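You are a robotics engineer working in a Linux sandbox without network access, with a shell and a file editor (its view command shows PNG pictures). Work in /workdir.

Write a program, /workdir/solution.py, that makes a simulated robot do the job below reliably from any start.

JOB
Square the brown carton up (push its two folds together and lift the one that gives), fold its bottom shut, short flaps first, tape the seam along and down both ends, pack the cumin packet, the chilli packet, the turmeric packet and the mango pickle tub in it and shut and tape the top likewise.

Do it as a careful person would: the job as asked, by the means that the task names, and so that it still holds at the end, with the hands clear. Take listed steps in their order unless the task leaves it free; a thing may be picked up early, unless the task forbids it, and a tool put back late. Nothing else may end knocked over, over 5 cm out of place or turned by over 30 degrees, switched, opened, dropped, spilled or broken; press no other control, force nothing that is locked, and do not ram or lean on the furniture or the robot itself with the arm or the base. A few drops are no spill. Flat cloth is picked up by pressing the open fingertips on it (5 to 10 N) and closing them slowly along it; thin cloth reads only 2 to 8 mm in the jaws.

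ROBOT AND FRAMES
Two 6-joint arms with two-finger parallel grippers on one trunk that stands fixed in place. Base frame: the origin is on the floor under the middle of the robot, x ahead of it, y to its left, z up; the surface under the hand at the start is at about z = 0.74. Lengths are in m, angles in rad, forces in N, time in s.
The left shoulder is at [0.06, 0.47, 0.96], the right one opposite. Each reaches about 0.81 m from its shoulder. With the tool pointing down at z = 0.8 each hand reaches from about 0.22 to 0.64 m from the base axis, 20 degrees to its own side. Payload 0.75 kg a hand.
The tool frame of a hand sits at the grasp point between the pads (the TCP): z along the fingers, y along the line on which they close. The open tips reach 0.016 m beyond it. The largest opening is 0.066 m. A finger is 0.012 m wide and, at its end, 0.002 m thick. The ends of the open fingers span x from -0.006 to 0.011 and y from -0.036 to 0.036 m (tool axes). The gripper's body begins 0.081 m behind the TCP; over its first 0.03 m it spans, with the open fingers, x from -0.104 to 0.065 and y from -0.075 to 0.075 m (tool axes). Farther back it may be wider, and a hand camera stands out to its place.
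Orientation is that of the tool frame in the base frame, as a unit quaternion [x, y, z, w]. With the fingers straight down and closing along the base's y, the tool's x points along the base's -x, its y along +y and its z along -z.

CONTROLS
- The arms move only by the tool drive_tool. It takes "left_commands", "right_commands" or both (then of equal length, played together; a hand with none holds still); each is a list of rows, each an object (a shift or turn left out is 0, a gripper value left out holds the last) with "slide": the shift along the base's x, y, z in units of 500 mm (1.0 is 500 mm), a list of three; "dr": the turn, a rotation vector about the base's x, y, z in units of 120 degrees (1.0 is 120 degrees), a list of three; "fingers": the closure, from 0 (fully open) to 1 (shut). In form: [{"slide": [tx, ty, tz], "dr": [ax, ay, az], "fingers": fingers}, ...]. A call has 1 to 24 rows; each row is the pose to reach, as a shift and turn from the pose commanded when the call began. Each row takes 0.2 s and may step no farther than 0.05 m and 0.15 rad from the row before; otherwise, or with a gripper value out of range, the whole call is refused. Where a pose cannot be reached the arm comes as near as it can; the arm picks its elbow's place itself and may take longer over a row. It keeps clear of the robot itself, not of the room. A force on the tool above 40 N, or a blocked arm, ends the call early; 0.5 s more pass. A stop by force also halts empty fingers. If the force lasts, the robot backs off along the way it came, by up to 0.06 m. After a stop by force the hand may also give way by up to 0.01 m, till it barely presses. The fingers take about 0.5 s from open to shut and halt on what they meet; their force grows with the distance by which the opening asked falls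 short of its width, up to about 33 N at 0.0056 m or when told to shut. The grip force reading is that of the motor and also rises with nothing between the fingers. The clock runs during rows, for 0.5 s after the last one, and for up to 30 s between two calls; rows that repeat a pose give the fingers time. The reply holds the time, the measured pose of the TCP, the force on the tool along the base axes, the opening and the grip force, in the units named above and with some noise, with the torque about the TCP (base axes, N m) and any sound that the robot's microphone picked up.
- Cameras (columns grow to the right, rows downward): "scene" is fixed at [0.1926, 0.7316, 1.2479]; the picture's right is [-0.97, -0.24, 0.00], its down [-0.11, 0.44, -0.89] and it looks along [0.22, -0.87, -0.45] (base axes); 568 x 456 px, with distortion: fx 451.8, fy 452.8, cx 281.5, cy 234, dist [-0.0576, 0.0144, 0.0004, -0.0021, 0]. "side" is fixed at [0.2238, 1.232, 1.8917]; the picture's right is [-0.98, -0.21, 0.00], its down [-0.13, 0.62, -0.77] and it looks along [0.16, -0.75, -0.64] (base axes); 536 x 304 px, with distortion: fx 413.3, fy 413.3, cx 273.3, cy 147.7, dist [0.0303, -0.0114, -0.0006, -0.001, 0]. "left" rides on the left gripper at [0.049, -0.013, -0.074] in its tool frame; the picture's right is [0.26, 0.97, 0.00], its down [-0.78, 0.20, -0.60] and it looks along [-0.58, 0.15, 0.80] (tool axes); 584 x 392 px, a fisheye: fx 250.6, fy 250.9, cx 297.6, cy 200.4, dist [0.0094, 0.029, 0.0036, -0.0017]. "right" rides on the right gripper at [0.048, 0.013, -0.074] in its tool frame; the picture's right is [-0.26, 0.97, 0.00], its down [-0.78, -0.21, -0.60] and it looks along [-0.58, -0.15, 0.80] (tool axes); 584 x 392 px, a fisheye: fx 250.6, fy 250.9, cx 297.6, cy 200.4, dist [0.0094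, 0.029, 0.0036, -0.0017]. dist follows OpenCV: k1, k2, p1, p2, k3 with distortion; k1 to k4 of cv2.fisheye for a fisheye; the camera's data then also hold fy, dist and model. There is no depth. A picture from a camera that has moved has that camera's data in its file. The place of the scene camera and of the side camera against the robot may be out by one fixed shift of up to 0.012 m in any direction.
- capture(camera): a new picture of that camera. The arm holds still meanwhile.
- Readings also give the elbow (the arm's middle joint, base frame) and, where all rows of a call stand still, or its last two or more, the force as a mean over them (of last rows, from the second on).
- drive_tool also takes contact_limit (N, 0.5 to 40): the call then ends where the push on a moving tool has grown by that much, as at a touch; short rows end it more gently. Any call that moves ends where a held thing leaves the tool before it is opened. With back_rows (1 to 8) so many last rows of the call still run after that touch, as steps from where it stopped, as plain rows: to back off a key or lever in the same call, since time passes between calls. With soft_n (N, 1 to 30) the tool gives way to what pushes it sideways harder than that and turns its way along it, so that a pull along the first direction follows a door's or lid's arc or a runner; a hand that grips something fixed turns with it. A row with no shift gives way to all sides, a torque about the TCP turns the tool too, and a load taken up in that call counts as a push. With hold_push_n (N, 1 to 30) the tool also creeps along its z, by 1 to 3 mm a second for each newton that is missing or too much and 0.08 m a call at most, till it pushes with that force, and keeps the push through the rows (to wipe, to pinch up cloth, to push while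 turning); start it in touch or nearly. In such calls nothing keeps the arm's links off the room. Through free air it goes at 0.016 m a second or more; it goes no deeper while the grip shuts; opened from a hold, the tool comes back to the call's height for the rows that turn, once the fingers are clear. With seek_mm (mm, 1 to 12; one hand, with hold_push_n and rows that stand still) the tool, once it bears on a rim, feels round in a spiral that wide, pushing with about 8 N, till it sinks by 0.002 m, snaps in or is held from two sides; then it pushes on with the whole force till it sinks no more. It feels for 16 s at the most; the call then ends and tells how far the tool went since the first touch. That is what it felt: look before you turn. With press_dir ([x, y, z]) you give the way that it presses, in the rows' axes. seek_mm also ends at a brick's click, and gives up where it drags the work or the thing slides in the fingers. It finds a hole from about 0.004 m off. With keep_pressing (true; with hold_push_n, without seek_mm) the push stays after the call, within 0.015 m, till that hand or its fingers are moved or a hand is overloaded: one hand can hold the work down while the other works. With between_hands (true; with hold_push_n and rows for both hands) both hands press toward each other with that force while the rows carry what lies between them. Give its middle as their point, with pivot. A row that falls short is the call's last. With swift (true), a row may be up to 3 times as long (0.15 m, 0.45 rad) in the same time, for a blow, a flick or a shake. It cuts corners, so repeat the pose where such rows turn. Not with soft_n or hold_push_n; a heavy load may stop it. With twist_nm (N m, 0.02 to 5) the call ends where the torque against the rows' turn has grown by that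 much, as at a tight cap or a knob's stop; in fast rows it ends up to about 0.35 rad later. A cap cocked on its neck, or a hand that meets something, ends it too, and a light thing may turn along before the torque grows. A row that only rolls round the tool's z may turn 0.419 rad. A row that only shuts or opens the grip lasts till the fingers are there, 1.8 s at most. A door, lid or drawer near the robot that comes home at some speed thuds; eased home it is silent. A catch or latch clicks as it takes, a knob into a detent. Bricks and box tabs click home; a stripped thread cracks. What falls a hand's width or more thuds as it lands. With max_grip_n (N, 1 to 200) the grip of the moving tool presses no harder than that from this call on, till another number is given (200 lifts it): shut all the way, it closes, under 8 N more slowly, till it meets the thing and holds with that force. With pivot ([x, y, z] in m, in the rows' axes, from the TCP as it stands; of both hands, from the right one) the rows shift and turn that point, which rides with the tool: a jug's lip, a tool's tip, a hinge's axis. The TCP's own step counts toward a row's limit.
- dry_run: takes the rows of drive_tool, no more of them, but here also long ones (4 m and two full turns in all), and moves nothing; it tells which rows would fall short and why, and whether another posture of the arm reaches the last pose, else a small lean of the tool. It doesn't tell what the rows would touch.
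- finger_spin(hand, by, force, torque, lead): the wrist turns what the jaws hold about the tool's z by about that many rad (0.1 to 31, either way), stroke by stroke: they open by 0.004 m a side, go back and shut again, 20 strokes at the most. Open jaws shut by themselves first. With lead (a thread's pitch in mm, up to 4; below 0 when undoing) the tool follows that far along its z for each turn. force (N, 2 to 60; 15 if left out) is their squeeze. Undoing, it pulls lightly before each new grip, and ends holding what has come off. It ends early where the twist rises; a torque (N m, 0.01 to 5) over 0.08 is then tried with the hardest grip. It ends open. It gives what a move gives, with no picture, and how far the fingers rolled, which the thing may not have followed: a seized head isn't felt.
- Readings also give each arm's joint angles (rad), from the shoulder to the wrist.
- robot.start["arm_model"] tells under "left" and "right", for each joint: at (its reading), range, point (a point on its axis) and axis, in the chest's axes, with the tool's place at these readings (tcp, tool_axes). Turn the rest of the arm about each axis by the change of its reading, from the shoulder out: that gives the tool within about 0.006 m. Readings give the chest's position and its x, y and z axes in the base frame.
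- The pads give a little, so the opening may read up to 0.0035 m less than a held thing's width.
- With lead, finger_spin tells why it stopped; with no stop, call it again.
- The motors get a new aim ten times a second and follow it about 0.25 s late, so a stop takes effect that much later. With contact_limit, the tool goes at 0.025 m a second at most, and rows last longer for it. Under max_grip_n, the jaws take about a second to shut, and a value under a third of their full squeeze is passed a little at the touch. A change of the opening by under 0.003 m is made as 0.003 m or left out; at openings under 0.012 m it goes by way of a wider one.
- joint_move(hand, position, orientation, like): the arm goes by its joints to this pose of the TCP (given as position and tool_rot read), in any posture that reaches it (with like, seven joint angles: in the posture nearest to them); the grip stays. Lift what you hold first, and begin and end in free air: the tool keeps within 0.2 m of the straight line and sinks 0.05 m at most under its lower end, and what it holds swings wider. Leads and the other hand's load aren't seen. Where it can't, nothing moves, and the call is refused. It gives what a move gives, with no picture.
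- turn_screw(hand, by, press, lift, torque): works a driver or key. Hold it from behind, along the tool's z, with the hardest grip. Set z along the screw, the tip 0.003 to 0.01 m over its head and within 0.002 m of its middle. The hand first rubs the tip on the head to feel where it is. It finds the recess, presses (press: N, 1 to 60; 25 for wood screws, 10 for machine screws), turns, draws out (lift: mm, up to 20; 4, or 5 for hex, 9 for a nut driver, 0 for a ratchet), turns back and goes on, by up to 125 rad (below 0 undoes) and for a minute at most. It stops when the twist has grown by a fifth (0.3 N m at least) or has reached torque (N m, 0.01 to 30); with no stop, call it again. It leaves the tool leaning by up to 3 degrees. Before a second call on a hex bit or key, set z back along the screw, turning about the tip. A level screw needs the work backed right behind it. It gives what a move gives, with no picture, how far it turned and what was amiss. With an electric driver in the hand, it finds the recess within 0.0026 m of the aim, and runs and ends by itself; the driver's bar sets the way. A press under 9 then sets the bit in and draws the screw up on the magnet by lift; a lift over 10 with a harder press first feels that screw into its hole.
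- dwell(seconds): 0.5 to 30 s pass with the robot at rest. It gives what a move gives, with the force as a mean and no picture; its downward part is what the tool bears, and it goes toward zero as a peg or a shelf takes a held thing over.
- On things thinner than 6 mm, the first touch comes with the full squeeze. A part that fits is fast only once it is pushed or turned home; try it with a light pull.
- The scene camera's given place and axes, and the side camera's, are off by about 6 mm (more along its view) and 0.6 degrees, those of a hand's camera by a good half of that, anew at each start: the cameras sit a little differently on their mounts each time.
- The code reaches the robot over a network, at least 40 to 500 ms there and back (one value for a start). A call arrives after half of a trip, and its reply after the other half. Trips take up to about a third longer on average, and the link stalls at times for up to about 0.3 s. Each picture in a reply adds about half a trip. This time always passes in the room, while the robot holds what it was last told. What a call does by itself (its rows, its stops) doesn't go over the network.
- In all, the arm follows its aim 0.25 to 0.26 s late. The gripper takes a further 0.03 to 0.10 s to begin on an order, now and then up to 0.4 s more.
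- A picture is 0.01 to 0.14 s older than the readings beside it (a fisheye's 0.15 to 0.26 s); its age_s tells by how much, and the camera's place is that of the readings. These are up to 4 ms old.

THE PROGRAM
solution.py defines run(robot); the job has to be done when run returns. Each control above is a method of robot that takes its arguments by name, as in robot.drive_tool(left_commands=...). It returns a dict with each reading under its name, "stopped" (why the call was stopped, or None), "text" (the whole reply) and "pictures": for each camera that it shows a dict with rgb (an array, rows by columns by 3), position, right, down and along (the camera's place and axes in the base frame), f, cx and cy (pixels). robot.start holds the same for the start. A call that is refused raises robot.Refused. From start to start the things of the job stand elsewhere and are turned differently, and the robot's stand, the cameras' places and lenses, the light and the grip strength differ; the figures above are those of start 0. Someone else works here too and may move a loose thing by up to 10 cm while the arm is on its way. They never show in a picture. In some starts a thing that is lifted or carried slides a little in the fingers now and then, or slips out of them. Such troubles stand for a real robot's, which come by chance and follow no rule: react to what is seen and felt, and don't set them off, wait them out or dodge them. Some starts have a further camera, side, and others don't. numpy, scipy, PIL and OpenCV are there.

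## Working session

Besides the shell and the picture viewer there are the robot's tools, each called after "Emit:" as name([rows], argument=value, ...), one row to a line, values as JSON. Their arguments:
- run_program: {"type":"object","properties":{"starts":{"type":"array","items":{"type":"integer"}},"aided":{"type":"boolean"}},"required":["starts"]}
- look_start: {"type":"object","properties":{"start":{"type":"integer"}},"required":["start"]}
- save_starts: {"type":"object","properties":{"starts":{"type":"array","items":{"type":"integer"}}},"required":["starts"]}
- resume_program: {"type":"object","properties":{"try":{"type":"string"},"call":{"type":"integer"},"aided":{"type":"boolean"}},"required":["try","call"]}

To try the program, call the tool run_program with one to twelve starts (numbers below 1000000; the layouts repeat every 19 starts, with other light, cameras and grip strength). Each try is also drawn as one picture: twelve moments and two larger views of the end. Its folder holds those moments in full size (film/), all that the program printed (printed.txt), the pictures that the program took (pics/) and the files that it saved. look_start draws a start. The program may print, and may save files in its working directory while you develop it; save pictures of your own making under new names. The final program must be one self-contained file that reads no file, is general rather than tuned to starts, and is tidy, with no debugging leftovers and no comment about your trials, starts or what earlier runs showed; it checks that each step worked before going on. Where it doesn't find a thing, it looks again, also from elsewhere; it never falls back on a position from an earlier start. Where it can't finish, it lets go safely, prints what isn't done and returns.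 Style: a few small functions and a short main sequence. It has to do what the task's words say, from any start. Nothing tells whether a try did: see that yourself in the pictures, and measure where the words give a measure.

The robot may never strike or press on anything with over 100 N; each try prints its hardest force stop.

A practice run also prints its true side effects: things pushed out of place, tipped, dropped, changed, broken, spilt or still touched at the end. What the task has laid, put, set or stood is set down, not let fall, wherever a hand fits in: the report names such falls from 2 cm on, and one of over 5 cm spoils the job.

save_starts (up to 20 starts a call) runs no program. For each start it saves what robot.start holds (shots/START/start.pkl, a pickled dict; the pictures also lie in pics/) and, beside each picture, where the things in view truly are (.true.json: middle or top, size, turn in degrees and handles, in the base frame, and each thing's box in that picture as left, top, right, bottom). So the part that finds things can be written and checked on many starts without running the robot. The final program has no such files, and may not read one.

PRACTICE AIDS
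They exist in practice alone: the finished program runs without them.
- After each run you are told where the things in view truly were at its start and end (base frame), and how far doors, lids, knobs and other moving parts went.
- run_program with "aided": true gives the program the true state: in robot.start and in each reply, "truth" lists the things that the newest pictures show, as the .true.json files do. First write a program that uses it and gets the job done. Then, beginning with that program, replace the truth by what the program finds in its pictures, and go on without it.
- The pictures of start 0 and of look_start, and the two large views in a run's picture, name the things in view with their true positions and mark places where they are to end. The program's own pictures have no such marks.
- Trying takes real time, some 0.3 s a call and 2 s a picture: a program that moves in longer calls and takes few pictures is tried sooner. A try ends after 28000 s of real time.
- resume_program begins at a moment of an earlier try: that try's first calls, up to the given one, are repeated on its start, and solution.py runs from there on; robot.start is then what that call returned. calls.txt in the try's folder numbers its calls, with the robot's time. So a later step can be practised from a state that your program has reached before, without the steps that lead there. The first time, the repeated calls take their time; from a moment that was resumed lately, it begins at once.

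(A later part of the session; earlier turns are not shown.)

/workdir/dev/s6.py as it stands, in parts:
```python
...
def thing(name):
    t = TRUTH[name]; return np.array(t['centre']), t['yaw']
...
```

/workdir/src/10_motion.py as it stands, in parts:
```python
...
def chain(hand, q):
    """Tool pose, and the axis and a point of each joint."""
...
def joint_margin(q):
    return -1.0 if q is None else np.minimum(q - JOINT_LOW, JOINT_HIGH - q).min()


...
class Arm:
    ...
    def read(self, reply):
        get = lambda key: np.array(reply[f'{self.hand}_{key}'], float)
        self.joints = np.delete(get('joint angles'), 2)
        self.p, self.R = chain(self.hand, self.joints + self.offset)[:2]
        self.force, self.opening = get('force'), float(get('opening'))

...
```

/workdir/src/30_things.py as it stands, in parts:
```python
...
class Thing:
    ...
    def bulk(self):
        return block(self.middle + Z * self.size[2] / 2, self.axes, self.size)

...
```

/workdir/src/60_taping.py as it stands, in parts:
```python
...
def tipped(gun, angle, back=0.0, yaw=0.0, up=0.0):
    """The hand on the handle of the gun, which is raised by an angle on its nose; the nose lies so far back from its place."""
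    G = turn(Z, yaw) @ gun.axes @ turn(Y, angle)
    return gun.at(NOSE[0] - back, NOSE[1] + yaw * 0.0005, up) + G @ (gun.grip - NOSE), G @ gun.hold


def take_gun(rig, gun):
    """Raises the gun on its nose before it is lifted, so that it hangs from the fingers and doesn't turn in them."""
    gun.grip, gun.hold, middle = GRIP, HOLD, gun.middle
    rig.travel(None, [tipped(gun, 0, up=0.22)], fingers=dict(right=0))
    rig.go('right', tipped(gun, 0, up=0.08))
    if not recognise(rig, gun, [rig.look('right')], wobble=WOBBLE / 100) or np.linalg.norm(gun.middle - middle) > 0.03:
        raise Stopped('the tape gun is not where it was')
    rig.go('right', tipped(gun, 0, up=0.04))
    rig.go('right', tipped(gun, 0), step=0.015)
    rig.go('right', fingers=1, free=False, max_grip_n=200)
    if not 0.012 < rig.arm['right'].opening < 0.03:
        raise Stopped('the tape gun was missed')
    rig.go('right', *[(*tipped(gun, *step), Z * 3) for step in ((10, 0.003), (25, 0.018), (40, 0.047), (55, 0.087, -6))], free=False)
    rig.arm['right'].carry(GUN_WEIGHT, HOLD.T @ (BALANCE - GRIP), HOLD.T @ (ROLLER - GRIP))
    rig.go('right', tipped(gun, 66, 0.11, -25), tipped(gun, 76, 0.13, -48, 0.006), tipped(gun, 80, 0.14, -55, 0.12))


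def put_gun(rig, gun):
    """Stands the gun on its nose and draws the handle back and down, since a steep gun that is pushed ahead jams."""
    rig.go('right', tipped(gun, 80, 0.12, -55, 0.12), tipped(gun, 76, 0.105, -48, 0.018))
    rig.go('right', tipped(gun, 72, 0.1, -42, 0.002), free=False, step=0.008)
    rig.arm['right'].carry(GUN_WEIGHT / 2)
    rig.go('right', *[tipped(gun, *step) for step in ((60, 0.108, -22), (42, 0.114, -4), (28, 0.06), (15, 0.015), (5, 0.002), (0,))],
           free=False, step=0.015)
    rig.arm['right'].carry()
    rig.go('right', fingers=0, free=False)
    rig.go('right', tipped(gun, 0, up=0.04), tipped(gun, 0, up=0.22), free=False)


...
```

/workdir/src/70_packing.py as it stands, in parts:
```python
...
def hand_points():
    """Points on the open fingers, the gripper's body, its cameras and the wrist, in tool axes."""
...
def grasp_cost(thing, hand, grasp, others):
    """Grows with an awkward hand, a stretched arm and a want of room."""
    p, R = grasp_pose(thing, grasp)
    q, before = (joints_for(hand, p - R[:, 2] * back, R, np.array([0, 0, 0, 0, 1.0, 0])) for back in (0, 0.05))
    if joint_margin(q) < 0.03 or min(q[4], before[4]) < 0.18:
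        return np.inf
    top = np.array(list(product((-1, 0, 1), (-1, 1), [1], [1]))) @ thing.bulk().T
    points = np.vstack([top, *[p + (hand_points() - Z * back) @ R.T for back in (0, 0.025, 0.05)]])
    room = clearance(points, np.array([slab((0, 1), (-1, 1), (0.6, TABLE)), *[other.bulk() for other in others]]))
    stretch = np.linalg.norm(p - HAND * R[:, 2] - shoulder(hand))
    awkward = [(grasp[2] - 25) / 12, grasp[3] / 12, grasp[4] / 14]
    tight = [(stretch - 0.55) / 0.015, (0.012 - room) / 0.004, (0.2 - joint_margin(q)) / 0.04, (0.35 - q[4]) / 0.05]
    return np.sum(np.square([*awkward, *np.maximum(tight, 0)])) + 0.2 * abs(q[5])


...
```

```bash
cd /workdir && cat src/40_squaring.py src/50_closing.py; cat dev/dbg.py dev/x3.py dev/aid.py dev/full.py mk.sh l.sh
```

```text
# ---------------------------------------------------------------- squaring the carton up and turning it

def feel_down(rig, *hands):
    """Lowers hands in small steps till each bears on something."""
    for _ in range(12):
        rig.move(**{hand: [(rig.arm[hand].aim[0] - Z * 0.003, None)] for hand in hands}, free=False)
        hands = [hand for hand in hands if rig.arm[hand].p[2] - rig.arm[hand].aim[0][2] < 0.0015 or rig.arm[hand].force[2] < 9]
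        if not hands:
            return
    raise Stopped('nothing was felt under the fingers')


def slide_flat(rig, flat, goal):
    """Both hands press on the flat carton and slide it to the goal, with its folds pointing away."""
    def pose(hand, share, up, down=0.0, along=0.0):
        Q = turn(Z, flat.yaw * (1 - share))
        point = flat.middle + (goal - flat.middle) * share + Q @ [0, 0.05 if hand == 'left' else -0.1, 0.009 + up]
        return *touching(point, Q @ leaning(Y * SIDE[hand], 20), Z, 0.046), way * along - Z * down

    way = (goal - flat.middle) / max(np.linalg.norm(goal - flat.middle), 0.03)
    rig.travel(*both(pose, (0, 0.08)), fingers=dict(left=0.3, right=0.3))
    rig.move(*both(pose, (0, 0.014)))
    rig.move(*both(pose, (0, 0, 9)), free=False, step=0.01)
    rig.move(*both(pose, (0.2, 0, 9, 8), (1, 0, 9, 8)), free=False, step=0.012, spin=0.05)
    rig.move(*both(pose, (1, 0.05)), free=False)
    flat.moved(goal, 0)


def fold_at(corner):
    """Where the fold that gives stands from the hinge of its wall."""
    return turn(X, -corner) @ -Y * WIDTH


def wedge_under(rig, flat):
    """The left hand backs the left fold; the right slides along the table till it meets the right fold."""
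    def pose(hand, up, gap=0.0):
        if hand == 'left':
            return touching(flat.at(0, LENGTH / 2 + 0.01, up), frame(-Y - Z, Y), Z)
        return touching(flat.at(0, -LENGTH / 2 - WIDTH - 0.017 + gap, up), leaning(Y, 31), Z)

    right = rig.arm['right']
    rig.travel(*both(pose, (0.05,)), fingers=dict(left=1, right=1))
    rig.move(*both(pose, (0.011,)), step=0.015)
    feel_down(rig, *HANDS)
    table = right.p[2] - pose('right', 0)[0][2]
    rig.go('right', pose('right', table + 0.002), free=False)
    rig.go('right', pose('right', table + 0.001, 0.004), step=0.004)
    level = right.aim[0][2]
    for _ in range(8):
        rig.go('right', (right.aim[0] + [0, 0.008, (level - right.p[2]) * 0.6], None), free=False, step=0.004)
        if right.aim[0][1] - right.p[1] > 0.007:
            return
    raise Stopped('the fold was not felt')


def square_up(rig, flat):
    """Pushes the folds together, lifts the right one, and bends the corners well past square so that they stay."""
    def lift(corner, push, down=0.0):
        return hinge + fold_at(corner), None, unit(Y * LENGTH - fold_at(corner)) * push - Z * down

    def top(corner, up, push=0.0):
        point = flat.at(0, -0.02, 2 * CARD + up) + fold_at(corner)
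        return *tip_at(point, frame(turn(X, -36) @ -Z, Y)), -Z * push

    left, right = rig.arm['left'], rig.arm['right']
    wedge_under(rig, flat)
    hinge = right.p - fold_at(2)
    for corner, push in ((2, 15), (10, 20), (20, 18), (35, 15), (50, 14)):
        rig.move([(None, None, -Y * push * 0.7)], [lift(corner, push)], free=False, step=0.008)
    rig.move([(None, None, -Y * 4)], [lift(corner, 7) for corner in (60, 70, 80, 88)], free=False, step=0.014)
    rig.move([(None, None)], [lift(90, 5, 8)], free=False, step=0.014)
    rig.go('left', (left.aim[0] + [0, 0.02, 0.015], None), (left.aim[0] + [0, 0.05, 0.17], None), top(94, 0.03), top(94, 0.012))
    feel_down(rig, 'left')
    up = left.p[2] - top(90, 0)[0][2]
    rig.move([top(corner, up, 8) for corner in (100, 104)], [lift(corner, 3.5, 1) for corner in (96, 100)], free=False, step=0.012)
    rig.go('right', (right.p + [0, -0.02, 0.015], None), (right.p + [0, -0.1, 0.05], None), free=False)
    rig.go('left', *[top(corner, up, 8) for corner in (112, 120, 128, 136)], free=False, step=0.012)
    rig.robot.dwell(seconds=3)
    rig.go('left', top(125, up, 4), top(112, up, 3), top(100, up + 0.002), top(94, up + 0.008), top(94, up + 0.05), free=False, step=0.016)
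    flat.opened(88)


def roll_carton(rig, start, yaw, half, rolls, lift, end, closure):
    """Clamps the carton between the hands' fingertips, lifts it, rolls it about their line and sets it down."""
    def pose(hand, middle, roll, yaw=0.0, gap=0.0):
        inward, s = turn(Z, yaw) @ Y * SIDE[hand], SIDE[hand]
        return *tip_at(middle - inward * (half + gap), turn(Z, yaw / 2) @ turn(Y, roll) @ frame(s * Y, s * Z)), inward * 10 * (gap == 0)

    first, last = rolls
    high = np.array([end[0], end[1], start[2] + lift])
    rig.travel(*both(pose, (start + Z * 0.15, first, yaw, 0.03)), fingers=dict(left=closure, right=closure))
    rig.move(*both(pose, (start, first, yaw, 0.016)))
    rig.move(*both(pose, (start, first, yaw)), free=False, step=0.008)
    rig.move(*both(pose, (start + Z * 0.05, first, yaw), (high, first + 15)), free=False, step=0.015)
    rig.move(*both(pose, (high, (first + last) / 2), (high, last - 10)), free=False)
    rig.move(*both(pose, (end + Z * 0.015, last)), free=False, step=0.015)
    rig.move(*both(pose, (end - Z * 0.003, last)), free=False, step=0.005)
    rig.move(*both(pose, (end, last, 0, 0.025)), free=False, step=0.01)
    rig.move(*both(pose, (end + Z * 0.15, last, 0, 0.04)), free=False)


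def stand_up(rig, flat):
    """Stands the squared carton on its top flaps, its bottom up."""
    start = flat.at(0, -0.087 / np.tan(np.radians(flat.corner)), 0.094)
    end = np.array([0.335, start[1], TABLE + FLAP + HEIGHT / 2 - 0.001])
    roll_carton(rig, start, flat.yaw, LENGTH / 2 + CARD, (-60, 30), 0.085, end, 0)


def turn_over(rig, box, goal):
    roll_carton(rig, box.middle + Z * 0.09, box.yaw, WIDTH / 2 + CARD, (0, 180), 0.1, goal + Z * 0.087, 0.7)
    box.moved(goal, 0)


# ---------------------------------------------------------------- folding the flaps

def fold_short_flaps(rig, box):
    """With the seam across the table, bends both short flaps well past level, so that they stay nearly shut."""
    def pose(hand, angle, off=0.0, radius=0.05):
        s, inward = SIDE[hand], box.axes[:, 0] * SIDE[hand]
        point, normal = box.flap(2 + int(s), angle, radius, s * 0.02)
        R = turn(box.axes[:, 0], -12) @ turn(np.cross(Z, inward), -np.interp(angle, [0, 45, 125], [42, 36, 22])) @ frame(-Z, box.axes[:, 0])
        return *touching(point + normal * off, R, normal), -normal * 3 * (off == 0)

    rig.travel(*both(pose, (0, 0.04, 0.11)), fingers=dict(left=1, right=1))
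    rig.move(*both(pose, (0, 0.018)))
    rig.move(*both(pose, *[(angle,) for angle in np.linspace(5, 130, 9)]), free=False, step=0.013)
    rig.robot.dwell(seconds=8)
    rig.move(*both(pose, (105,), (85,), (68, 0.004), (60, 0.03), (60, 0.08)), free=False, step=0.02)
    box.flaps[[1, 3]] = 76


def fold_far_flap(rig, box, pincher):
    """One hand holds the short flaps level while the other bends the far long flap over them."""
    holder, inward = HANDS[pincher == 'left'], box.axes[:, 0] * SIDE[pincher]

    def hold(up):
        return tip_at(box.at(0, 0.028, up), leaning(-box.axes[:, 1], 4) @ turn(Z, 180))

    def pinch(angle, depth):
        point, normal = box.flap(0, angle, 0.058)
        return tip_at(point - normal * CARD / 2 - inward * (0.101 - depth), frame(inward, normal * SIDE[pincher]))

    rig.travel(**{holder: [hold(0.1)], pincher: [pinch(0, -0.07)]}, fingers=dict(left=0, right=0))
    rig.move(**{holder: [hold(0.045)], pincher: [pinch(0, -0.02)]})
    rig.go(holder, hold(-0.018), free=False, step=0.01)
    rig.go(pincher, pinch(0, 0.018), step=0.015)
    rig.go(pincher, fingers=1, free=False)
    rig.go(pincher, *[pinch(angle, 0.018) for angle in (15, 30, 45)], free=False, spin=0.09)
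    rig.go(holder, hold(0.09), free=False)
    rig.go(pincher, *[pinch(angle, 0.018) for angle in (60, 78)], free=False, spin=0.09)
    rig.robot.dwell(seconds=5)
    rig.go(pincher, *[pinch(angle, 0.018) for angle in (60, 45)], free=False)
    rig.go(pincher, fingers=0.7, free=False)
    rig.go(pincher, pinch(45, -0.05), free=False)
    rig.go(pincher, (rig.arm[pincher].p + Z * 0.1, None), free=False)
    box.flaps[:] = 42, 88, 0, 88


def swing(rig, box, goal, by):
    """The left hand takes the upright near or left flap and slides the carton to the goal, turning it by so many degrees."""
    def pose(share, up):
        Q = turn(Z, box.yaw + 90 + by * share)
        return box.at(z=up) + (goal - box.middle) * share + Q @ X * (WIDTH + CARD) / 2, Q @ leaning(-Y, 10)

    park(rig, 'right')
    rig.travel([pose(0, 0.115)], fingers=dict(left=0.2))
    rig.go('left', pose(0, 0.055), step=0.015)
    rig.go('left', fingers=1, free=False)
    rig.go('left', *[pose(share, 0.057) for share in np.linspace(0.1, 1, 10)], free=False, step=0.015, spin=0.08)
    rig.go('left', fingers=0.3, free=False)
    rig.go('left', pose(1, 0.12))
    box.moved(goal, box.yaw + by)


def fold_long_flaps(rig, box):
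    """With the seam pointing away, one right finger presses its flap shut and the other backs the wall against the left hand."""
    def left(angle, off=0.0, push=0.0, radius=0.063):
        point, normal = box.flap(2, angle, radius - angle / 12000)
        return *touching(point + normal * off, leaning(-box.axes[:, 1], 46), normal), -normal * push

    def right(angle, off=0.0, down=0.0, inward=0.0, radius=0.056):
        point, normal = box.flap(0, angle, radius)
        R = box.axes @ turn(X, 30) @ leaning(X, 8)
        return *tip_at(point + normal * (off + 0.001) - R[:, 1] * 0.033, R), box.axes @ [0, inward, -down]

    rig.travel([left(0, 0.04, radius=0.11)], [right(20, 0.05, radius=0.11)], fingers=dict(left=1, right=0))
    rig.move([left(0, 0.015)], [right(30, 0.015)])
    rig.go('right', *[right(angle) for angle in (40, 55, 70, 85)], right(90, 0, 18), free=False, step=0.014)
    rig.move([left(angle, 0, 6) for angle in range(0, 91, 15)], [right(90, 0, 18, 7 * np.cos(np.radians(angle))) for angle in range(0, 91, 15)],
             free=False, step=0.012)
    rig.move([left(90, 0, 10)], [right(90, 0, 10)], free=False)
    rig.robot.dwell(seconds=6)
    rig.move(*[[pose(70), pose(50, 0.008), pose(40, 0.06)] for pose in (left, right)], free=False, step=0.02)
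    box.flaps[:] = 52, 88, 52, 88


def hold_seam(rig, box):
    """The left hand's open fingers press both long flaps down at the near end."""
    def pose(up):
        return touching(box.at(-0.08, 0, 0.002 + up), leaning(box.axes[:, 0], 25), Z, 0.066)

    rig.travel([pose(0.09)], fingers=dict(left=0))
    rig.go('left', pose(0.06))
    rig.go('left', pose(0.008), (*pose(0), -Z * 18), free=False, step=0.012)
    box.flaps[:] = 90


def hold_edge(rig, box):
    """The left hand leaves the seam to the tape and holds the carton down by its left flap."""
    def pose(up):
        return touching(box.at(0, 0.06, 0.003 + up), box.axes @ turn(X, -40) @ leaning(X, 10), Z)

    p = rig.arm['left'].p + Z * 0.02
    rig.go('left', (p, None), free=False)
    rig.go('left', (p + box.axes @ [0, 0.08, 0.02], None), pose(0.03), fingers=1)
    rig.go('left', pose(0.005), (*pose(0), -Z * 14), step=0.01, free=False)


# ---- development logging (never part of the final program)
import pickle, traceback, sys, base64
def say(*a):
    with open('say.txt', 'a') as f: print(*a, file=f)
def note(*a):
    say(*a)
    with open("note.txt", "a") as f: print(f'#{NCALL[0]}', *a, file=f)
def r3(x, n=3): return np.round(np.asarray(x, float), n).tolist()
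def ri(x): return str(np.int32(np.round(x)).tolist()).replace(' ', '')
RIG = []; JOB = []; LOG = []; TRUTH = {}; NCALL = [0]; MEMO = {}
def _note(o):
    for t in o.get('truth') or []: TRUTH[t['name'].replace('brown carton ', '')] = dict(t, n=NCALL[0])
def flaps(): return ' '.join(f"{''.join(w[0] for w in k.split()[:2])}={v['now']:.0f}" for k, v in sorted(TRUTH.items()) if 'now' in v and v['n'] >= NCALL[0] - 1 and abs(v['now']) > 3.5 and abs(v['now'] - 90) > 3.5 and k not in ('back wall', 'right wall'))
def tline():
    c = TRUTH.get('brown carton')
    return f"C{ri(np.array(c['centre']) * 1000)} {c['yaw']:.0f} {c.get('tilt')} " + flaps() if c else ''
class Spy:
    def __init__(s, robot): s.r = robot; s.start = robot.start; s.Refused = robot.Refused; _note(robot.start)
    def __getattr__(s, name):
        def call(**kw):
            o = getattr(s.r, name)(**kw); NCALL[0] += 1; _note(o)
            LOG.append(dict(n=NCALL[0], name=name, kw=kw, o={k: v for k, v in o.items() if k not in ('pictures', 'truth')}, pic=(o.get('pictures') or {}).get(kw.get('camera')), cam=kw.get('camera'), bias=RIG[0].bias, TRUTH=dict(TRUTH)))
            return o
        return call
_follow = Rig.follow
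def _logged(s, paths, fingers={}, free=True, **options):
    aims = {h: v[-1] for h, v in paths.items()}; n0 = len(s.heard); fr = sys._getframe(1)
    while fr.f_code.co_name in ('move', 'go', 'travel', 'roll', 'f2'): fr = fr.f_back
    try: _follow(s, paths, fingers, free, **options)
    finally:
        line = f"#{NCALL[0]} {s.reply['time_s']:.0f}s {fr.f_code.co_name}"
        for h, (p, R, *_) in aims.items():
            a = s.arm[h]; line += f" {h[0].upper()}{ri(p * 1000)} e{ri((a.p - p) * 1000)} {np.degrees(np.linalg.norm(rotvec(a.R @ R.T))):.0f}d F{ri(a.force)} o{a.opening*1000:.0f}"
        _state(s); say(line, tline(), s.heard[n0:], s.reply['stopped'] or '')
        if s.heard[n0:] or s.reply['stopped']: note(fr.f_code.co_name, s.heard[n0:], s.reply['stopped'] or '')
Rig.follow = _logged
def _state(rig):
    if not LOG: return
    LOG[-1]['state'] = {h: dict(a.__dict__) for h, a in rig.arm.items()}; MEMO['bias'] = rig.bias, rig.certainty; MEMO['whites'] = rig.whites
    MEMO['job'] = {k: (type(v).__name__, v.__dict__) for k, v in JOB[0].__dict__.items() if isinstance(v, Thing)}
    LOG[-1]['memo'] = pickle.dumps(MEMO)
def true_pose(th):
    get = lambda k: TRUTH[k] if k in TRUTH and TRUTH[k]['n'] >= NCALL[0] - 1 else None
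    if isinstance(th, LyingCarton):
        t = get('brown carton'); return t and [*t['centre'][:2], t['yaw'] + 90]
    if isinstance(th, Carton):
        f, b, t = get('brown carton'), get('back wall'), get('inside')
        if f and b: return [*(np.array(f['centre']) + b['centre'])[:2] / 2, f['yaw']]
        return t and [*t['top'][:2], t['yaw']]
    t = get('blue tape gun' if th.name == 'tape gun' else th.name)
    return t and [*t['centre'][:2], t['yaw'] + 90 * ('packet' in th.name)]
SC = []; _rough, _fit, _rec = rough_pose, fit, recognise
def rough_pose(*a): o = _rough(*a); SC.append(o[0]); return o
def fit(*a, **k):
    o = _fit(*a, **k); SC.append(o[1])
    if k.get('learn'): note('calibrated', r3(o[0]), r3(o[1], 2), *[ri(RIG[0].bias[BIAS[h]] * np.repeat([1000, 57.3, 57.3, 57.3], 3)) for h in HANDS])
    return o
def recognise(rig, th, cams, **k):
    SC.clear(); m0, y0 = th.middle, th.yaw; ok = _rec(rig, th, cams, **k); t = true_pose(th); _state(rig)
    note(th.name.split()[0], 'ok' if ok else 'NOT FOUND', r3(SC, 2), ri([*th.middle[:2] * 1000, th.yaw]), 'vs expected', ri([*(th.middle - m0)[:2] * 1000, (th.yaw - y0 + 90) % 180 - 90]),
         'err ' + ri([*(th.middle[:2] - t[:2]) * 1000, (th.yaw - t[2] + 90) % 180 - 90]) if t else '', ri(th.flaps) if hasattr(th, 'flaps') else '', ri(th.corner) if hasattr(th, 'corner') else '', flaps() if th.name == 'carton' else '')
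    return ok
def _wrap(name):
    f = globals()[name]
    def g(*a, **k): o = f(*a, **k); note(name, o); return o
    globals()[name] = g
for _n in ('is_packed', 'is_taped', 'plan_grasp'): _wrap(_n)
def steps(job, first=0, last=99):
    for k, (name, step) in enumerate(STEPS.items()):
        if first <= k <= last: note('=====', k, name, f"{job.rig.reply['time_s']:.0f}s"); step(job); dump()
    if last == 99: park(job.rig, *HANDS); note('===== END', f"{job.rig.reply['time_s']:.0f}s")
def dump(): pickle.dump(LOG, open('log.pkl', 'wb'))
def run(robot):
    RESUME = RESUMES and robot.start.get('time_s', 1) > 0 and RESUMES[min(RESUMES, key=lambda t: abs(t - robot.start['time_s']))]
    if RESUME: NCALL[0] = RESUME[0]
    rig = Rig(Spy(robot)); RIG.append(rig); job = Job(rig); JOB.append(job)
    if RESUME:
        st, memo, truth = pickle.loads(base64.b64decode(RESUME[1]))
        MEMO.update(pickle.loads(memo))
        for k, v in truth.items(): TRUTH.setdefault(k, v)
        for h, d in st.items(): rig.arm[h].__dict__.update(d)
        rig.bias, rig.certainty = MEMO['bias']; rig.whites = MEMO.get('whites', rig.whites)
        for k, (cls, d) in MEMO['job'].items(): o = object.__new__(globals()[cls]); o.__dict__.update(d); setattr(job, k, o)
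        if 'left_position' in robot.start: rig.take(robot.start)
    try: trial(job)
    except Exception as e: note('EXC', repr(e), [f.name for f in traceback.extract_tb(e.__traceback__)][2:]); print(repr(e))
    dump()
_sight = sight_gun
def sight_gun(rig, gun):
    SC.clear()
    try: _sight(rig, gun)
    except Stopped: pass
    d, a, b = true_seat(TRUTH, rig.arm['right']); tip = lambda: gun.hold.T @ (ROLLER - gun.grip); seen = tip(), np.degrees(rotvec(HOLD @ gun.hold.T)[1]), gun.grip - GRIP
    gun.grip, gun.hold = GRIP + [a, 0, b], turn(Y, -d) @ HOLD; _state(rig)
    note('SIGHT', r3(SC, 2), 'seen', ri([seen[1], *seen[2][::2] * 1000]), 'true', ri([d, a * 1000, b * 1000]), 'roller err', ri(gun.hold @ (seen[0] - tip()) * 1000), TRUTH['blue tape gun']['n'])
def trial(job): steps(job)
def true_roller(T, R):
    t = T['blue tape gun']; c, h = np.array(t['centre']), np.array(t['handles'][0])
    d = unit(c - h); gy = -unit(R[:, 1] - d * (d @ R[:, 1])); gz = np.cross(d, gy)
    G = turn(gz, -np.degrees(np.arctan2(0.017, 0.094))) @ np.column_stack([d, gy, gz])
    return c + G @ ROLLER, G
def true_seat(T, arm):
    p, G = true_roller(T, arm.R); g = (arm.R @ HOLD.T).T @ G; G = arm.R @ HOLD.T @ turn(Y, np.degrees(np.arctan2(-g[2, 0], g[0, 0])))
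    s = ROLLER + G.T @ (arm.p - p) - GRIP
    return np.degrees(np.arctan2(-g[2, 0], g[0, 0])), s[0], s[2]
def trial(job): steps(job)
#!/bin/bash
# mk.sh [-r RUN CALL]... files...
cd /workdir; RES="RESUMES = {}"
while [ "$1" = "-r" ]; do RES="$RES
$(python3 - "$2" "$3" <<'PY'
import sys,pickle,base64,glob
n=int(sys.argv[2]); L=pickle.load(open(f'runs/{sys.argv[1]}/log.pkl','rb'))
e=[e for e in L if e['n']<=n and 'state' in e][-1]; t=[x['o']['time_s'] for x in L if x['n']<=n and 'time_s' in x['o']][-1]
print(f"RESUMES[{t}] = ({n}, {base64.b64encode(pickle.dumps((e['state'],e['memo'],e['TRUTH'])))!r})")
PY
)"; shift 3; done
{ cat src/[0-8]*.py dev/dbg.py dev/aid.py "$@"; echo "$RES"; } > solution.py; python3 -m py_compile solution.py; date
#!/bin/bash
# l.sh [run] [n] : compact log
cd /workdir; date; for r in $(ls -d runs/${1:-$(ls runs | tail -1 | cut -c1-3)}*); do echo $r; cat $r/note.txt 2>/dev/null; [ "${2:-40}" != 0 ] && tail -n ${2:-40} $r/say.txt | sed -E 's/([LR]) \[[^]]*\]/\1/g; s/; the commanded pose is now the measured one//' | cut -c1-220; done; true
```

```bash
cd /workdir && cat dev/fake.py | head -120; cat dev/tp.py dev/pv.py
```

```text
# offline dry run of solution.py on a layout, with perfect perception: checks joints and clearances.  fake.py START [v]
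import sys, pickle, os, glob, json, numpy as np
os.chdir('/workdir/tmp')
src = open('/workdir/solution.py').read(); G = {}; exec(compile(src, 'solution.py', 'exec'), G)
from scipy.spatial.transform import Rotation
HANDS = G['HANDS']; exec(open('/workdir/dev/geo.py').read(), G); W = {h: 0.066 for h in HANDS}
S = int(sys.argv[1]); T = {}
for f in glob.glob(f'/workdir/shots/{S}/pics/*.true.json'): T.update({t['name'].replace('brown carton ', ''): t for t in json.load(open(f))['things']})
T.setdefault('blue tape gun', dict(centre=[0.43, {7: -0.164, 8: -0.3, 13: -0.24, 14: -0.27, 17: -0.29}.get(S), 0.769], yaw=0))
class Fake:
    Refused = ValueError
    def __init__(s, start): s.start = start; s.o = dict(start); s.o.pop('truth', None); s.rig = None; s.pics = 0
    def out(s):
        for h, a in s.rig.arm.items():
            s.o[h + '_joint angles'] = np.insert(a.q, 2, 0)
            s.o[h + '_opening'] = {'pick': 0.05, 'take_gun': 0.02}.get(WHO[0], 0.02 if a.weight > 3 else W[h])
        return dict(s.o, stopped=None, text='heard: rip')
    def drive_tool(s, **k): s.o['time_s'] += 0.8 + 0.2 * len(k.get('left_commands') or k.get('right_commands')); return s.out()
    def dwell(s, seconds): s.o['time_s'] += seconds; return s.out()
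    def capture(s, camera): s.pics += 1; s.o['time_s'] += 0.6; return dict(s.out(), pictures=s.start['pictures'])
F = Fake(pickle.load(open(f'/workdir/shots/{S}/start.pkl', 'rb'))); WHO = ['']
Rig, Arm = G['Rig'], G['Arm']; init = Rig.__init__; GOODS = {}
def ini(s, r): init(s, r); F.rig = s
Rig.__init__ = ini; Rig.look = lambda s, h: F.capture(h) and None
def rec(rig, th, cams, **k):
    if not hasattr(th, 'known') and not isinstance(th, G['Carton']):
        th.known = 1
        if isinstance(th, G['LyingCarton']): t = T['inside']; y = t['yaw'] + 90; th.moved(np.array(t['top']) + G['turn'](G['Z'], y) @ G['X'] * 0.0447, y)
        else: t = T['blue tape gun' if th.name == 'tape gun' else th.name]; th.moved(np.array(t['centre']), t['yaw'] + 90 * ('packet' in th.name))
    return True
G['recognise'] = rec; G['Outline'] = lambda *a, **k: None; G['LyingCarton'].fit = lambda s, rig, o, pose, **k: (pose, 1)
def via(name):
    f = G[name]
    def g(*a):
        try: f(*a)
        except (AttributeError, G['Stopped']): pass
        return True
    G[name] = g
for n in ('is_packed', 'is_taped'): via(n)
_it = G['is_taped']; _c = [0]
def it2(*a): _it(*a); _c[0] += 1; return _c[0] != 2
G['is_taped'] = it2
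_roll = G['roll']
def roll(*a, **k): return _roll(*a, **k) - [0.005, 0, 0]
G['roll'] = roll
G['sight_gun'] = lambda *a: None
def feel(rig, *hands): rig.move(**{h: [(rig.arm[h].aim[0] - G['Z'] * 0.011, None)] for h in hands}, free=False)
G['feel_down'] = feel
wu = G['wedge_under']
def wedge(rig, flat):
    try: wu(rig, flat)
    except G['Stopped']: rig.go('right', (rig.arm['right'].p - G['Y'] * 0.05, None))
G['wedge_under'] = wedge
Q = {h: [] for h in HANDS}; cmd = Arm.command
def c2(s, *a):
    q0 = s.q; o = cmd(s, *a); Q[s.hand].append((s.q, np.abs(s.q - q0).max())); return o
Arm.command = c2
fol = Rig.follow
def f2(s, paths, *a, **k):
    fr = sys._getframe(1)
    while fr.f_code.co_name in ('move', 'go', 'travel', 'roll'): fr = fr.f_back
    WHO[0] = fr.f_code.co_name
    for h in Q: Q[h].clear()
    q0 = {h: s.arm[h].q for h in HANDS}
    for h, f in (a[0] if a else k.get('fingers', {})).items(): W[h] = 0.066 * (1 - np.min(f))
    fol(s, paths, *a, **k); line = f"#{G['NCALL'][0]} {F.o['time_s']:.0f}s"; bad = False
    for h in paths:
        q = np.array([x[0] for x in Q[h]]); m = min(G['joint_margin'](x) for x in q); d = max(x[1] for x in Q[h])
        b = q[:, 4].min(); w = max(np.linalg.norm(G['chain'](h, x)[3][3] - G['shoulder'](h)) for x in q)
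        if m < 0.1 or d > 0.3 or b < 0.2 or w > 0.59 or len(sys.argv) > 2:
            line += f" {h[0]} m{m:.2f} d{d:.2f} b{b:.2f} w{w:.3f} {np.round(q[-1], 1).tolist()}".replace(', ', ','); bad = True
    worst = {}; job = G['JOB'][0]; OB = {}
    if job.home is not None and s.arm['right'].weight == 0 and WHO[0] not in ('take_gun', 'put_gun'): OB.update(G['put'](G['GUNB'], job.gun.middle + [0, 0, 0.029], job.gun.axes))
    if job.box is not None and WHO[0] in ('survey', 'park', 'take_gun', 'put_gun', 'is_packed', 'is_taped', 'pick', 'draw_near') or job.box is not None and sys._getframe(1).f_code.co_name == 'travel' and WHO[0] != 'roll_carton':
        OB.update({f'box{i}': b for i, b in enumerate(job.box.blocks())})
    for i in range(0, max(len(v) for v in Q.values()), 2):
        B = {}
        for h in HANDS:
            q = Q[h][i][0] if Q[h] else q0[h]; B[h] = G['arm_blocks'](h, q, W[h])
            if h == 'right' and s.arm[h].weight > 3:
                p, R = G['chain'](h, q)[:2]; Rg = R @ G['HOLD'].T; B[h].update(G['put'](G['GUNB'], p - Rg @ G['GRIP'], Rg))
        cand = {'LR': G['bdist'](B['left'], B['right'])}
        for h in paths:
            own = {k: v for k, v in B[h].items() if k != 'upper'}
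            cand[h[0]] = G['bdist']({k: v for k, v in own.items() if k[:2] not in ('f0', 'f1', 'pl', 'ro')}, G['ROOM'])
            if OB: cand[h[0] + 'o'] = G['bdist'](own, OB)
        for kk, v in cand.items(): worst[kk] = min(worst.get(kk, v), v)
    for kk, v in worst.items():
        if v[0] < (0.025 if kk == 'LR' else 0.012): line += f" [{kk} {v[0]*1000:.0f} {v[1]}/{v[2]}]"; bad = True
    if bad: print(WHO[0], line, flush=True)
Rig.follow = f2; G['say'] = lambda *a: None; G['note'] = lambda *a: print(*a) if 'EXC' in str(a[0]) or 'File' in str(a[0]) or '==' in str(a[0]) else None; G['dump'] = lambda: 0
G['run'](F); print('end', F.o['time_s'], 'calls', G['NCALL'][0], 'pics', F.pics)
# tp.py RUN... : the taping passes: commanded / measured / true roller (along, up), true lean, opening, sounds
exec(open('/workdir/dev/off.py').read()); exec(open('/workdir/dev/aid.py').read())
for run in sorted(sum([glob.glob(f'/workdir/runs/{a}*') for a in sys.argv[1:] if a[0] == '0'], [])):
    print(run.split('/')[-1]); out = []; pend = ''
    for e in log(run):
        pend += e['o'].get('text', '').partition('heard:')[2].split('\n')[0].replace('rip', 'r').replace('snap', 'SNAP').replace(',', '').replace(' ', '')
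        if 'state' not in e: continue
        snd, pend = pend, ''
        if 'right_commands' not in e['kw']: continue
        a = e['state']['right']
        if a['weight'] < 3:
            if out: print(' '.join(out)); out = []
            continue
        box = object.__new__(Carton); box.__dict__.update(pickle.loads(e['memo'])['job']['box'][1]); E = LENGTH / 2 + CARD + ROLLER_RADIUS
        def loc(p):
            l = box.axes.T @ (p - box.at(z=0.003 + ROLLER_RADIUS)); return np.array([abs(l[0]) - E, l[2], l[1]]) * 1000
        c, m = loc(a['aim'][0] + a['aim'][1] @ a['tip']), loc(a['p'] + a['R'] @ a['tip'])
        if abs(c[2]) > 35 or c[1] > 30 and not snd: continue
        s = f"#{e['n']}({c[0]:.0f},{c[1]:.0f})m({m[0]:.0f},{m[1]:.0f},{m[2]:.0f})"; T = e['TRUTH']
        if 'blue tape gun' in T and T['blue tape gun']['n'] >= e['n'] - 0 and 'back wall' in T:
            f, b = T['brown carton'], T['back wall']; cc = (np.array(f['centre']) + b['centre']) / 2
            p, G = true_roller(T, a['R']); l = turn(Z, f['yaw']).T @ (p - cc); g = box.axes.T @ G
            s += f"t({(abs(l[0]) - E) * 1000:.0f},{(l[2] - HEIGHT / 2 - 0.014) * 1000:.0f},{l[1] * 1000:.0f})l{np.degrees(np.arctan2(g[0, 0], -g[2, 0])):.0f}c{((cc - box.middle) @ box.axes[:, 0]) * 1000:.0f}"
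        out.append(s + f"o{a['opening'] * 1000 - 20:.0f}" + snd)
    if out: print(' '.join(out))
# pv.py RUN... : the gun in the hand: droop (deg, + toward the side it lay on), shift of the grip (mm along, up), nose height
exec(open('/workdir/dev/off.py').read()); exec(open('/workdir/dev/aid.py').read())
for run in sorted(sum([glob.glob(f'/workdir/runs/{a}*') for a in sys.argv[1:] if a[0] == '0'], [])):
    print(run.split('/')[-1]); out = []; names = {int(l.split()[0][1:]): l.split()[2] for l in open(run + '/say.txt') if l[0] == '#'}; last = None
    for e in log(run):
        if 'state' not in e or 'right_commands' not in e['kw']: continue
        a = e['state']['right']; T = e['TRUTH']; who = names.get(e['n'], '')
        if not (0.012 < a['opening'] < 0.03 and ('gun' in who or 'tape' in who)):
            if out: print(' '.join(out)); out = []
            continue
        if T['blue tape gun']['n'] < e['n']: continue
        p, G = true_roller(T, a['R']); g = (a['R'] @ HOLD.T).T @ G
        droop = np.degrees(np.arctan2(-g[2, 0], g[0, 0])); c = np.array(T['blue tape gun']['centre']); s = G.T @ (a['p'] - c) - GRIP
        if 'gun' in who: out.append(f"{who[0]}{droop:.0f}({s[0]*1000:.0f},{s[2]*1000:.0f})n{((c + G @ NOSE)[2] - TABLE) * 1000:.0f}" + ('STOP' if e['o']['stopped'] else ''))
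        elif last is None or abs(droop - last) > 1.5: out.append(f"r{droop:.0f}({s[0]*1000:.0f},{s[2]*1000:.0f})")
        last = droop
    if out: print(' '.join(out))
```

```bash
cd /workdir && python3 - <<'E'
import re
p='src/70_packing.py'; s=open(p).read()
s=s.replace("""    if joint_margin(q) < 0.03 or min(q[4], before[4]) < 0.18:
        return np.inf
    top = np.array(list(product((-1, 0, 1), (-1, 1), [1], [1]))) @ thing.bulk().T
    points = np.vstack([top, *[p + (hand_points() - Z * back) @ R.T for back in (0, 0.025, 0.05)]])
""","""    if min(joint_margin(q), joint_margin(before)) < 0.03 or min(q[4], before[4]) < 0.18:
        return np.inf
    top = np.array(list(product((-1, 0, 1), (-1, 1), [1], [1]))) @ thing.bulk().T
    forearm = np.linspace(*chain(hand, q)[3][2:4], 10) - Z * 0.035
    points = np.vstack([top, forearm, *[p + (hand_points() - Z * back) @ R.T for back in (0, 0.025, 0.05)]])
""")
open(p,'w').write(s)
p='src/60_taping.py'; s=open(p).read()
s=s.replace("tipped(gun, 66, 0.11, -25), tipped(gun, 76, 0.13, -48, 0.006), tipped(gun, 80, 0.14, -55, 0.12)","tipped(gun, 66, 0.115, -30), tipped(gun, 76, 0.145, -55, 0.006), tipped(gun, 80, 0.16, -68, 0.11)")
s=s.replace("tipped(gun, 80, 0.12, -55, 0.12), tipped(gun, 76, 0.105, -48, 0.018)","tipped(gun, 80, 0.15, -68, 0.11), tipped(gun, 76, 0.12, -55, 0.018)")
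s=s.replace("tipped(gun, 72, 0.1, -42, 0.002)","tipped(gun, 72, 0.113, -48, 0.002)").replace("((60, 0.108, -22), (42, 0.114, -4),","((60, 0.116, -25), (42, 0.116, -4),")
open(p,'w').write(s)
E
./mk.sh dev/full.py; (python3 dev/fake.py 6 > tmp/f6.txt 2>&1 & python3 dev/fake.py 4 > tmp/f4.txt 2>&1; wait); cut -c1-170 tmp/f6.txt | grep -v "^=" | head -50; echo; cut -c1-170 tmp/f4.txt | grep -E "pick|gun|EXC|end"
```

```text
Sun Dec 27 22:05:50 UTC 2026
survey #1 3s r m0.30 d0.14 b1.09 w0.595 [1.2,0.2,1.5,-0.1,1.1,0.2]
wedge_under #22 76s [ro 9 fish/handle]
feel #23 77s [l 7 f2+/table] [ro -2 fish/handle]
wedge_under #24 78s [ro 0 fish/handle]
wedge_under #25 79s [ro -0 fish/handle]
wedge_under #26 80s [ro 4 fish/handle]
wedge_under #27 82s [ro 10 fish/handle]
square_up #35 91s [l 7 f2+/table]
square_up #36 93s [l 7 f2+/table]
square_up #37 94s [l 7 f2+/table]
square_up #38 96s [l 7 f2+/table]
square_up #39 98s [l 7 f2+/table]
square_up #40 100s [l 7 f2+/table]
square_up #41 102s [l 7 f2+/table]
roll_carton #51 127s [ro 5 motor/handle]
roll_carton #145 386s [l 10 body/table] [r 10 body/table] [ro 7 fore/handle]
place #248 615s l m0.32 d0.13 b1.12 w0.593 [1.1,0.7,0.6,0.1,1.9,-2.0]
end 854.2000000000019 calls 332 pics 89

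pick #186 485s [lo 11 fore/box2]
pick #187 486s [lo 6 fore/box2]
end 822.4000000000018 calls 317 pics 86
```

```bash
cd /workdir && cat dev/geo.py | head -50
```

```text
def aabb(x, y, z): return block([np.mean(x), np.mean(y), np.mean(z)], np.eye(3), [abs(np.diff(v)[0]) for v in (x, y, z)])
def hand_blocks(w):
    B = {'body': aabb((-0.032, 0.032), (-0.075, 0.075), (-0.081, -0.11)), 'motor': aabb((-0.035, 0.035), (-0.03, 0.03), (-0.11, -0.22)),
         'd405': aabb((-0.104, -0.06), (-0.021, 0.021), (-0.096, -0.135)), 'bracket': aabb((-0.065, -0.03), (-0.012, 0.012), (-0.115, -0.135)),
         'fish': aabb((0.04, 0.065), (-0.025, 0.025), (-0.07, -0.1))}
    for s in (-1, 1):
        for k, (z0, z1) in enumerate(((0.016, 0.004), (0.004, -0.012), (-0.012, -0.035), (-0.035, -0.081))):
            d = 0.016 - (z0 + z1) / 2
            B[f'f{k}{"+-"[s < 0]}'] = aabb((-0.006 - d * 0.25, 0.011 + d * 0.15), (s * w / 2, s * (w / 2 + 0.002 + min(d * 0.5, 0.04))), (z0, z1))
    return B
GUNB = {'handle': aabb((-0.153, -0.035), (-0.028, -0.006), (-0.018, 0.018)), 'roll': aabb((-0.012, 0.084), (-0.04, 0.056), (-0.025, 0.027)),
        'plate': aabb((-0.04, 0.13), (-0.06, -0.02), (-0.029, -0.025)), 'roller': aabb((0.131, 0.151), (-0.061, -0.041), (-0.025, 0.025))}
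_S = np.array([p + (1,) for p in product(np.linspace(-1, 1, 5), repeat=3) if max(map(abs, p)) == 1])
def bdist(A, B):
    best = (9, '', '')
    for P, Q in ((A, B), (B, A)):
        pts = np.array([_S @ b.T for b in P.values()])
        for kb, b in Q.items():
            h = np.linalg.norm(b[:, :3], axis=0); d = np.abs((pts - b[:, 3]) @ (b[:, :3] / h)) - h
            d = (np.linalg.norm(np.maximum(d, 0), axis=-1) + np.minimum(d.max(-1), 0)).min(1); i = d.argmin()
            if d[i] < best[0]: best = (d[i], list(P)[i], kb) if P is A else (d[i], kb, list(P)[i])
    return best
def put(B, p, R): return {k: placed(b[None], p, R)[0] for k, b in B.items()}
def arm_blocks(hand, q, w):
    p, R, ax, pt = chain(hand, q); B = put(hand_blocks(w), p, R)
    for k, (a, b) in {'fore': (pt[2], pt[3]), 'upper': (pt[1], pt[2])}.items(): B[k] = block((a + b) / 2, frame(b - a, ax[1]), (0.06, 0.07, np.linalg.norm(b - a) + 0.04))
    return B
ROOM = {'platform': aabb((-0.3, 0.18), (-0.8, 0.8), (0.5, 0.833)), 'table': aabb((0.21, 0.9), (-0.9, 0.5), (0.6, 0.74))}
```

```bash
cd /workdir && ./mk.sh dev/x3.py
```

```text
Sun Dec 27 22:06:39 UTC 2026
```

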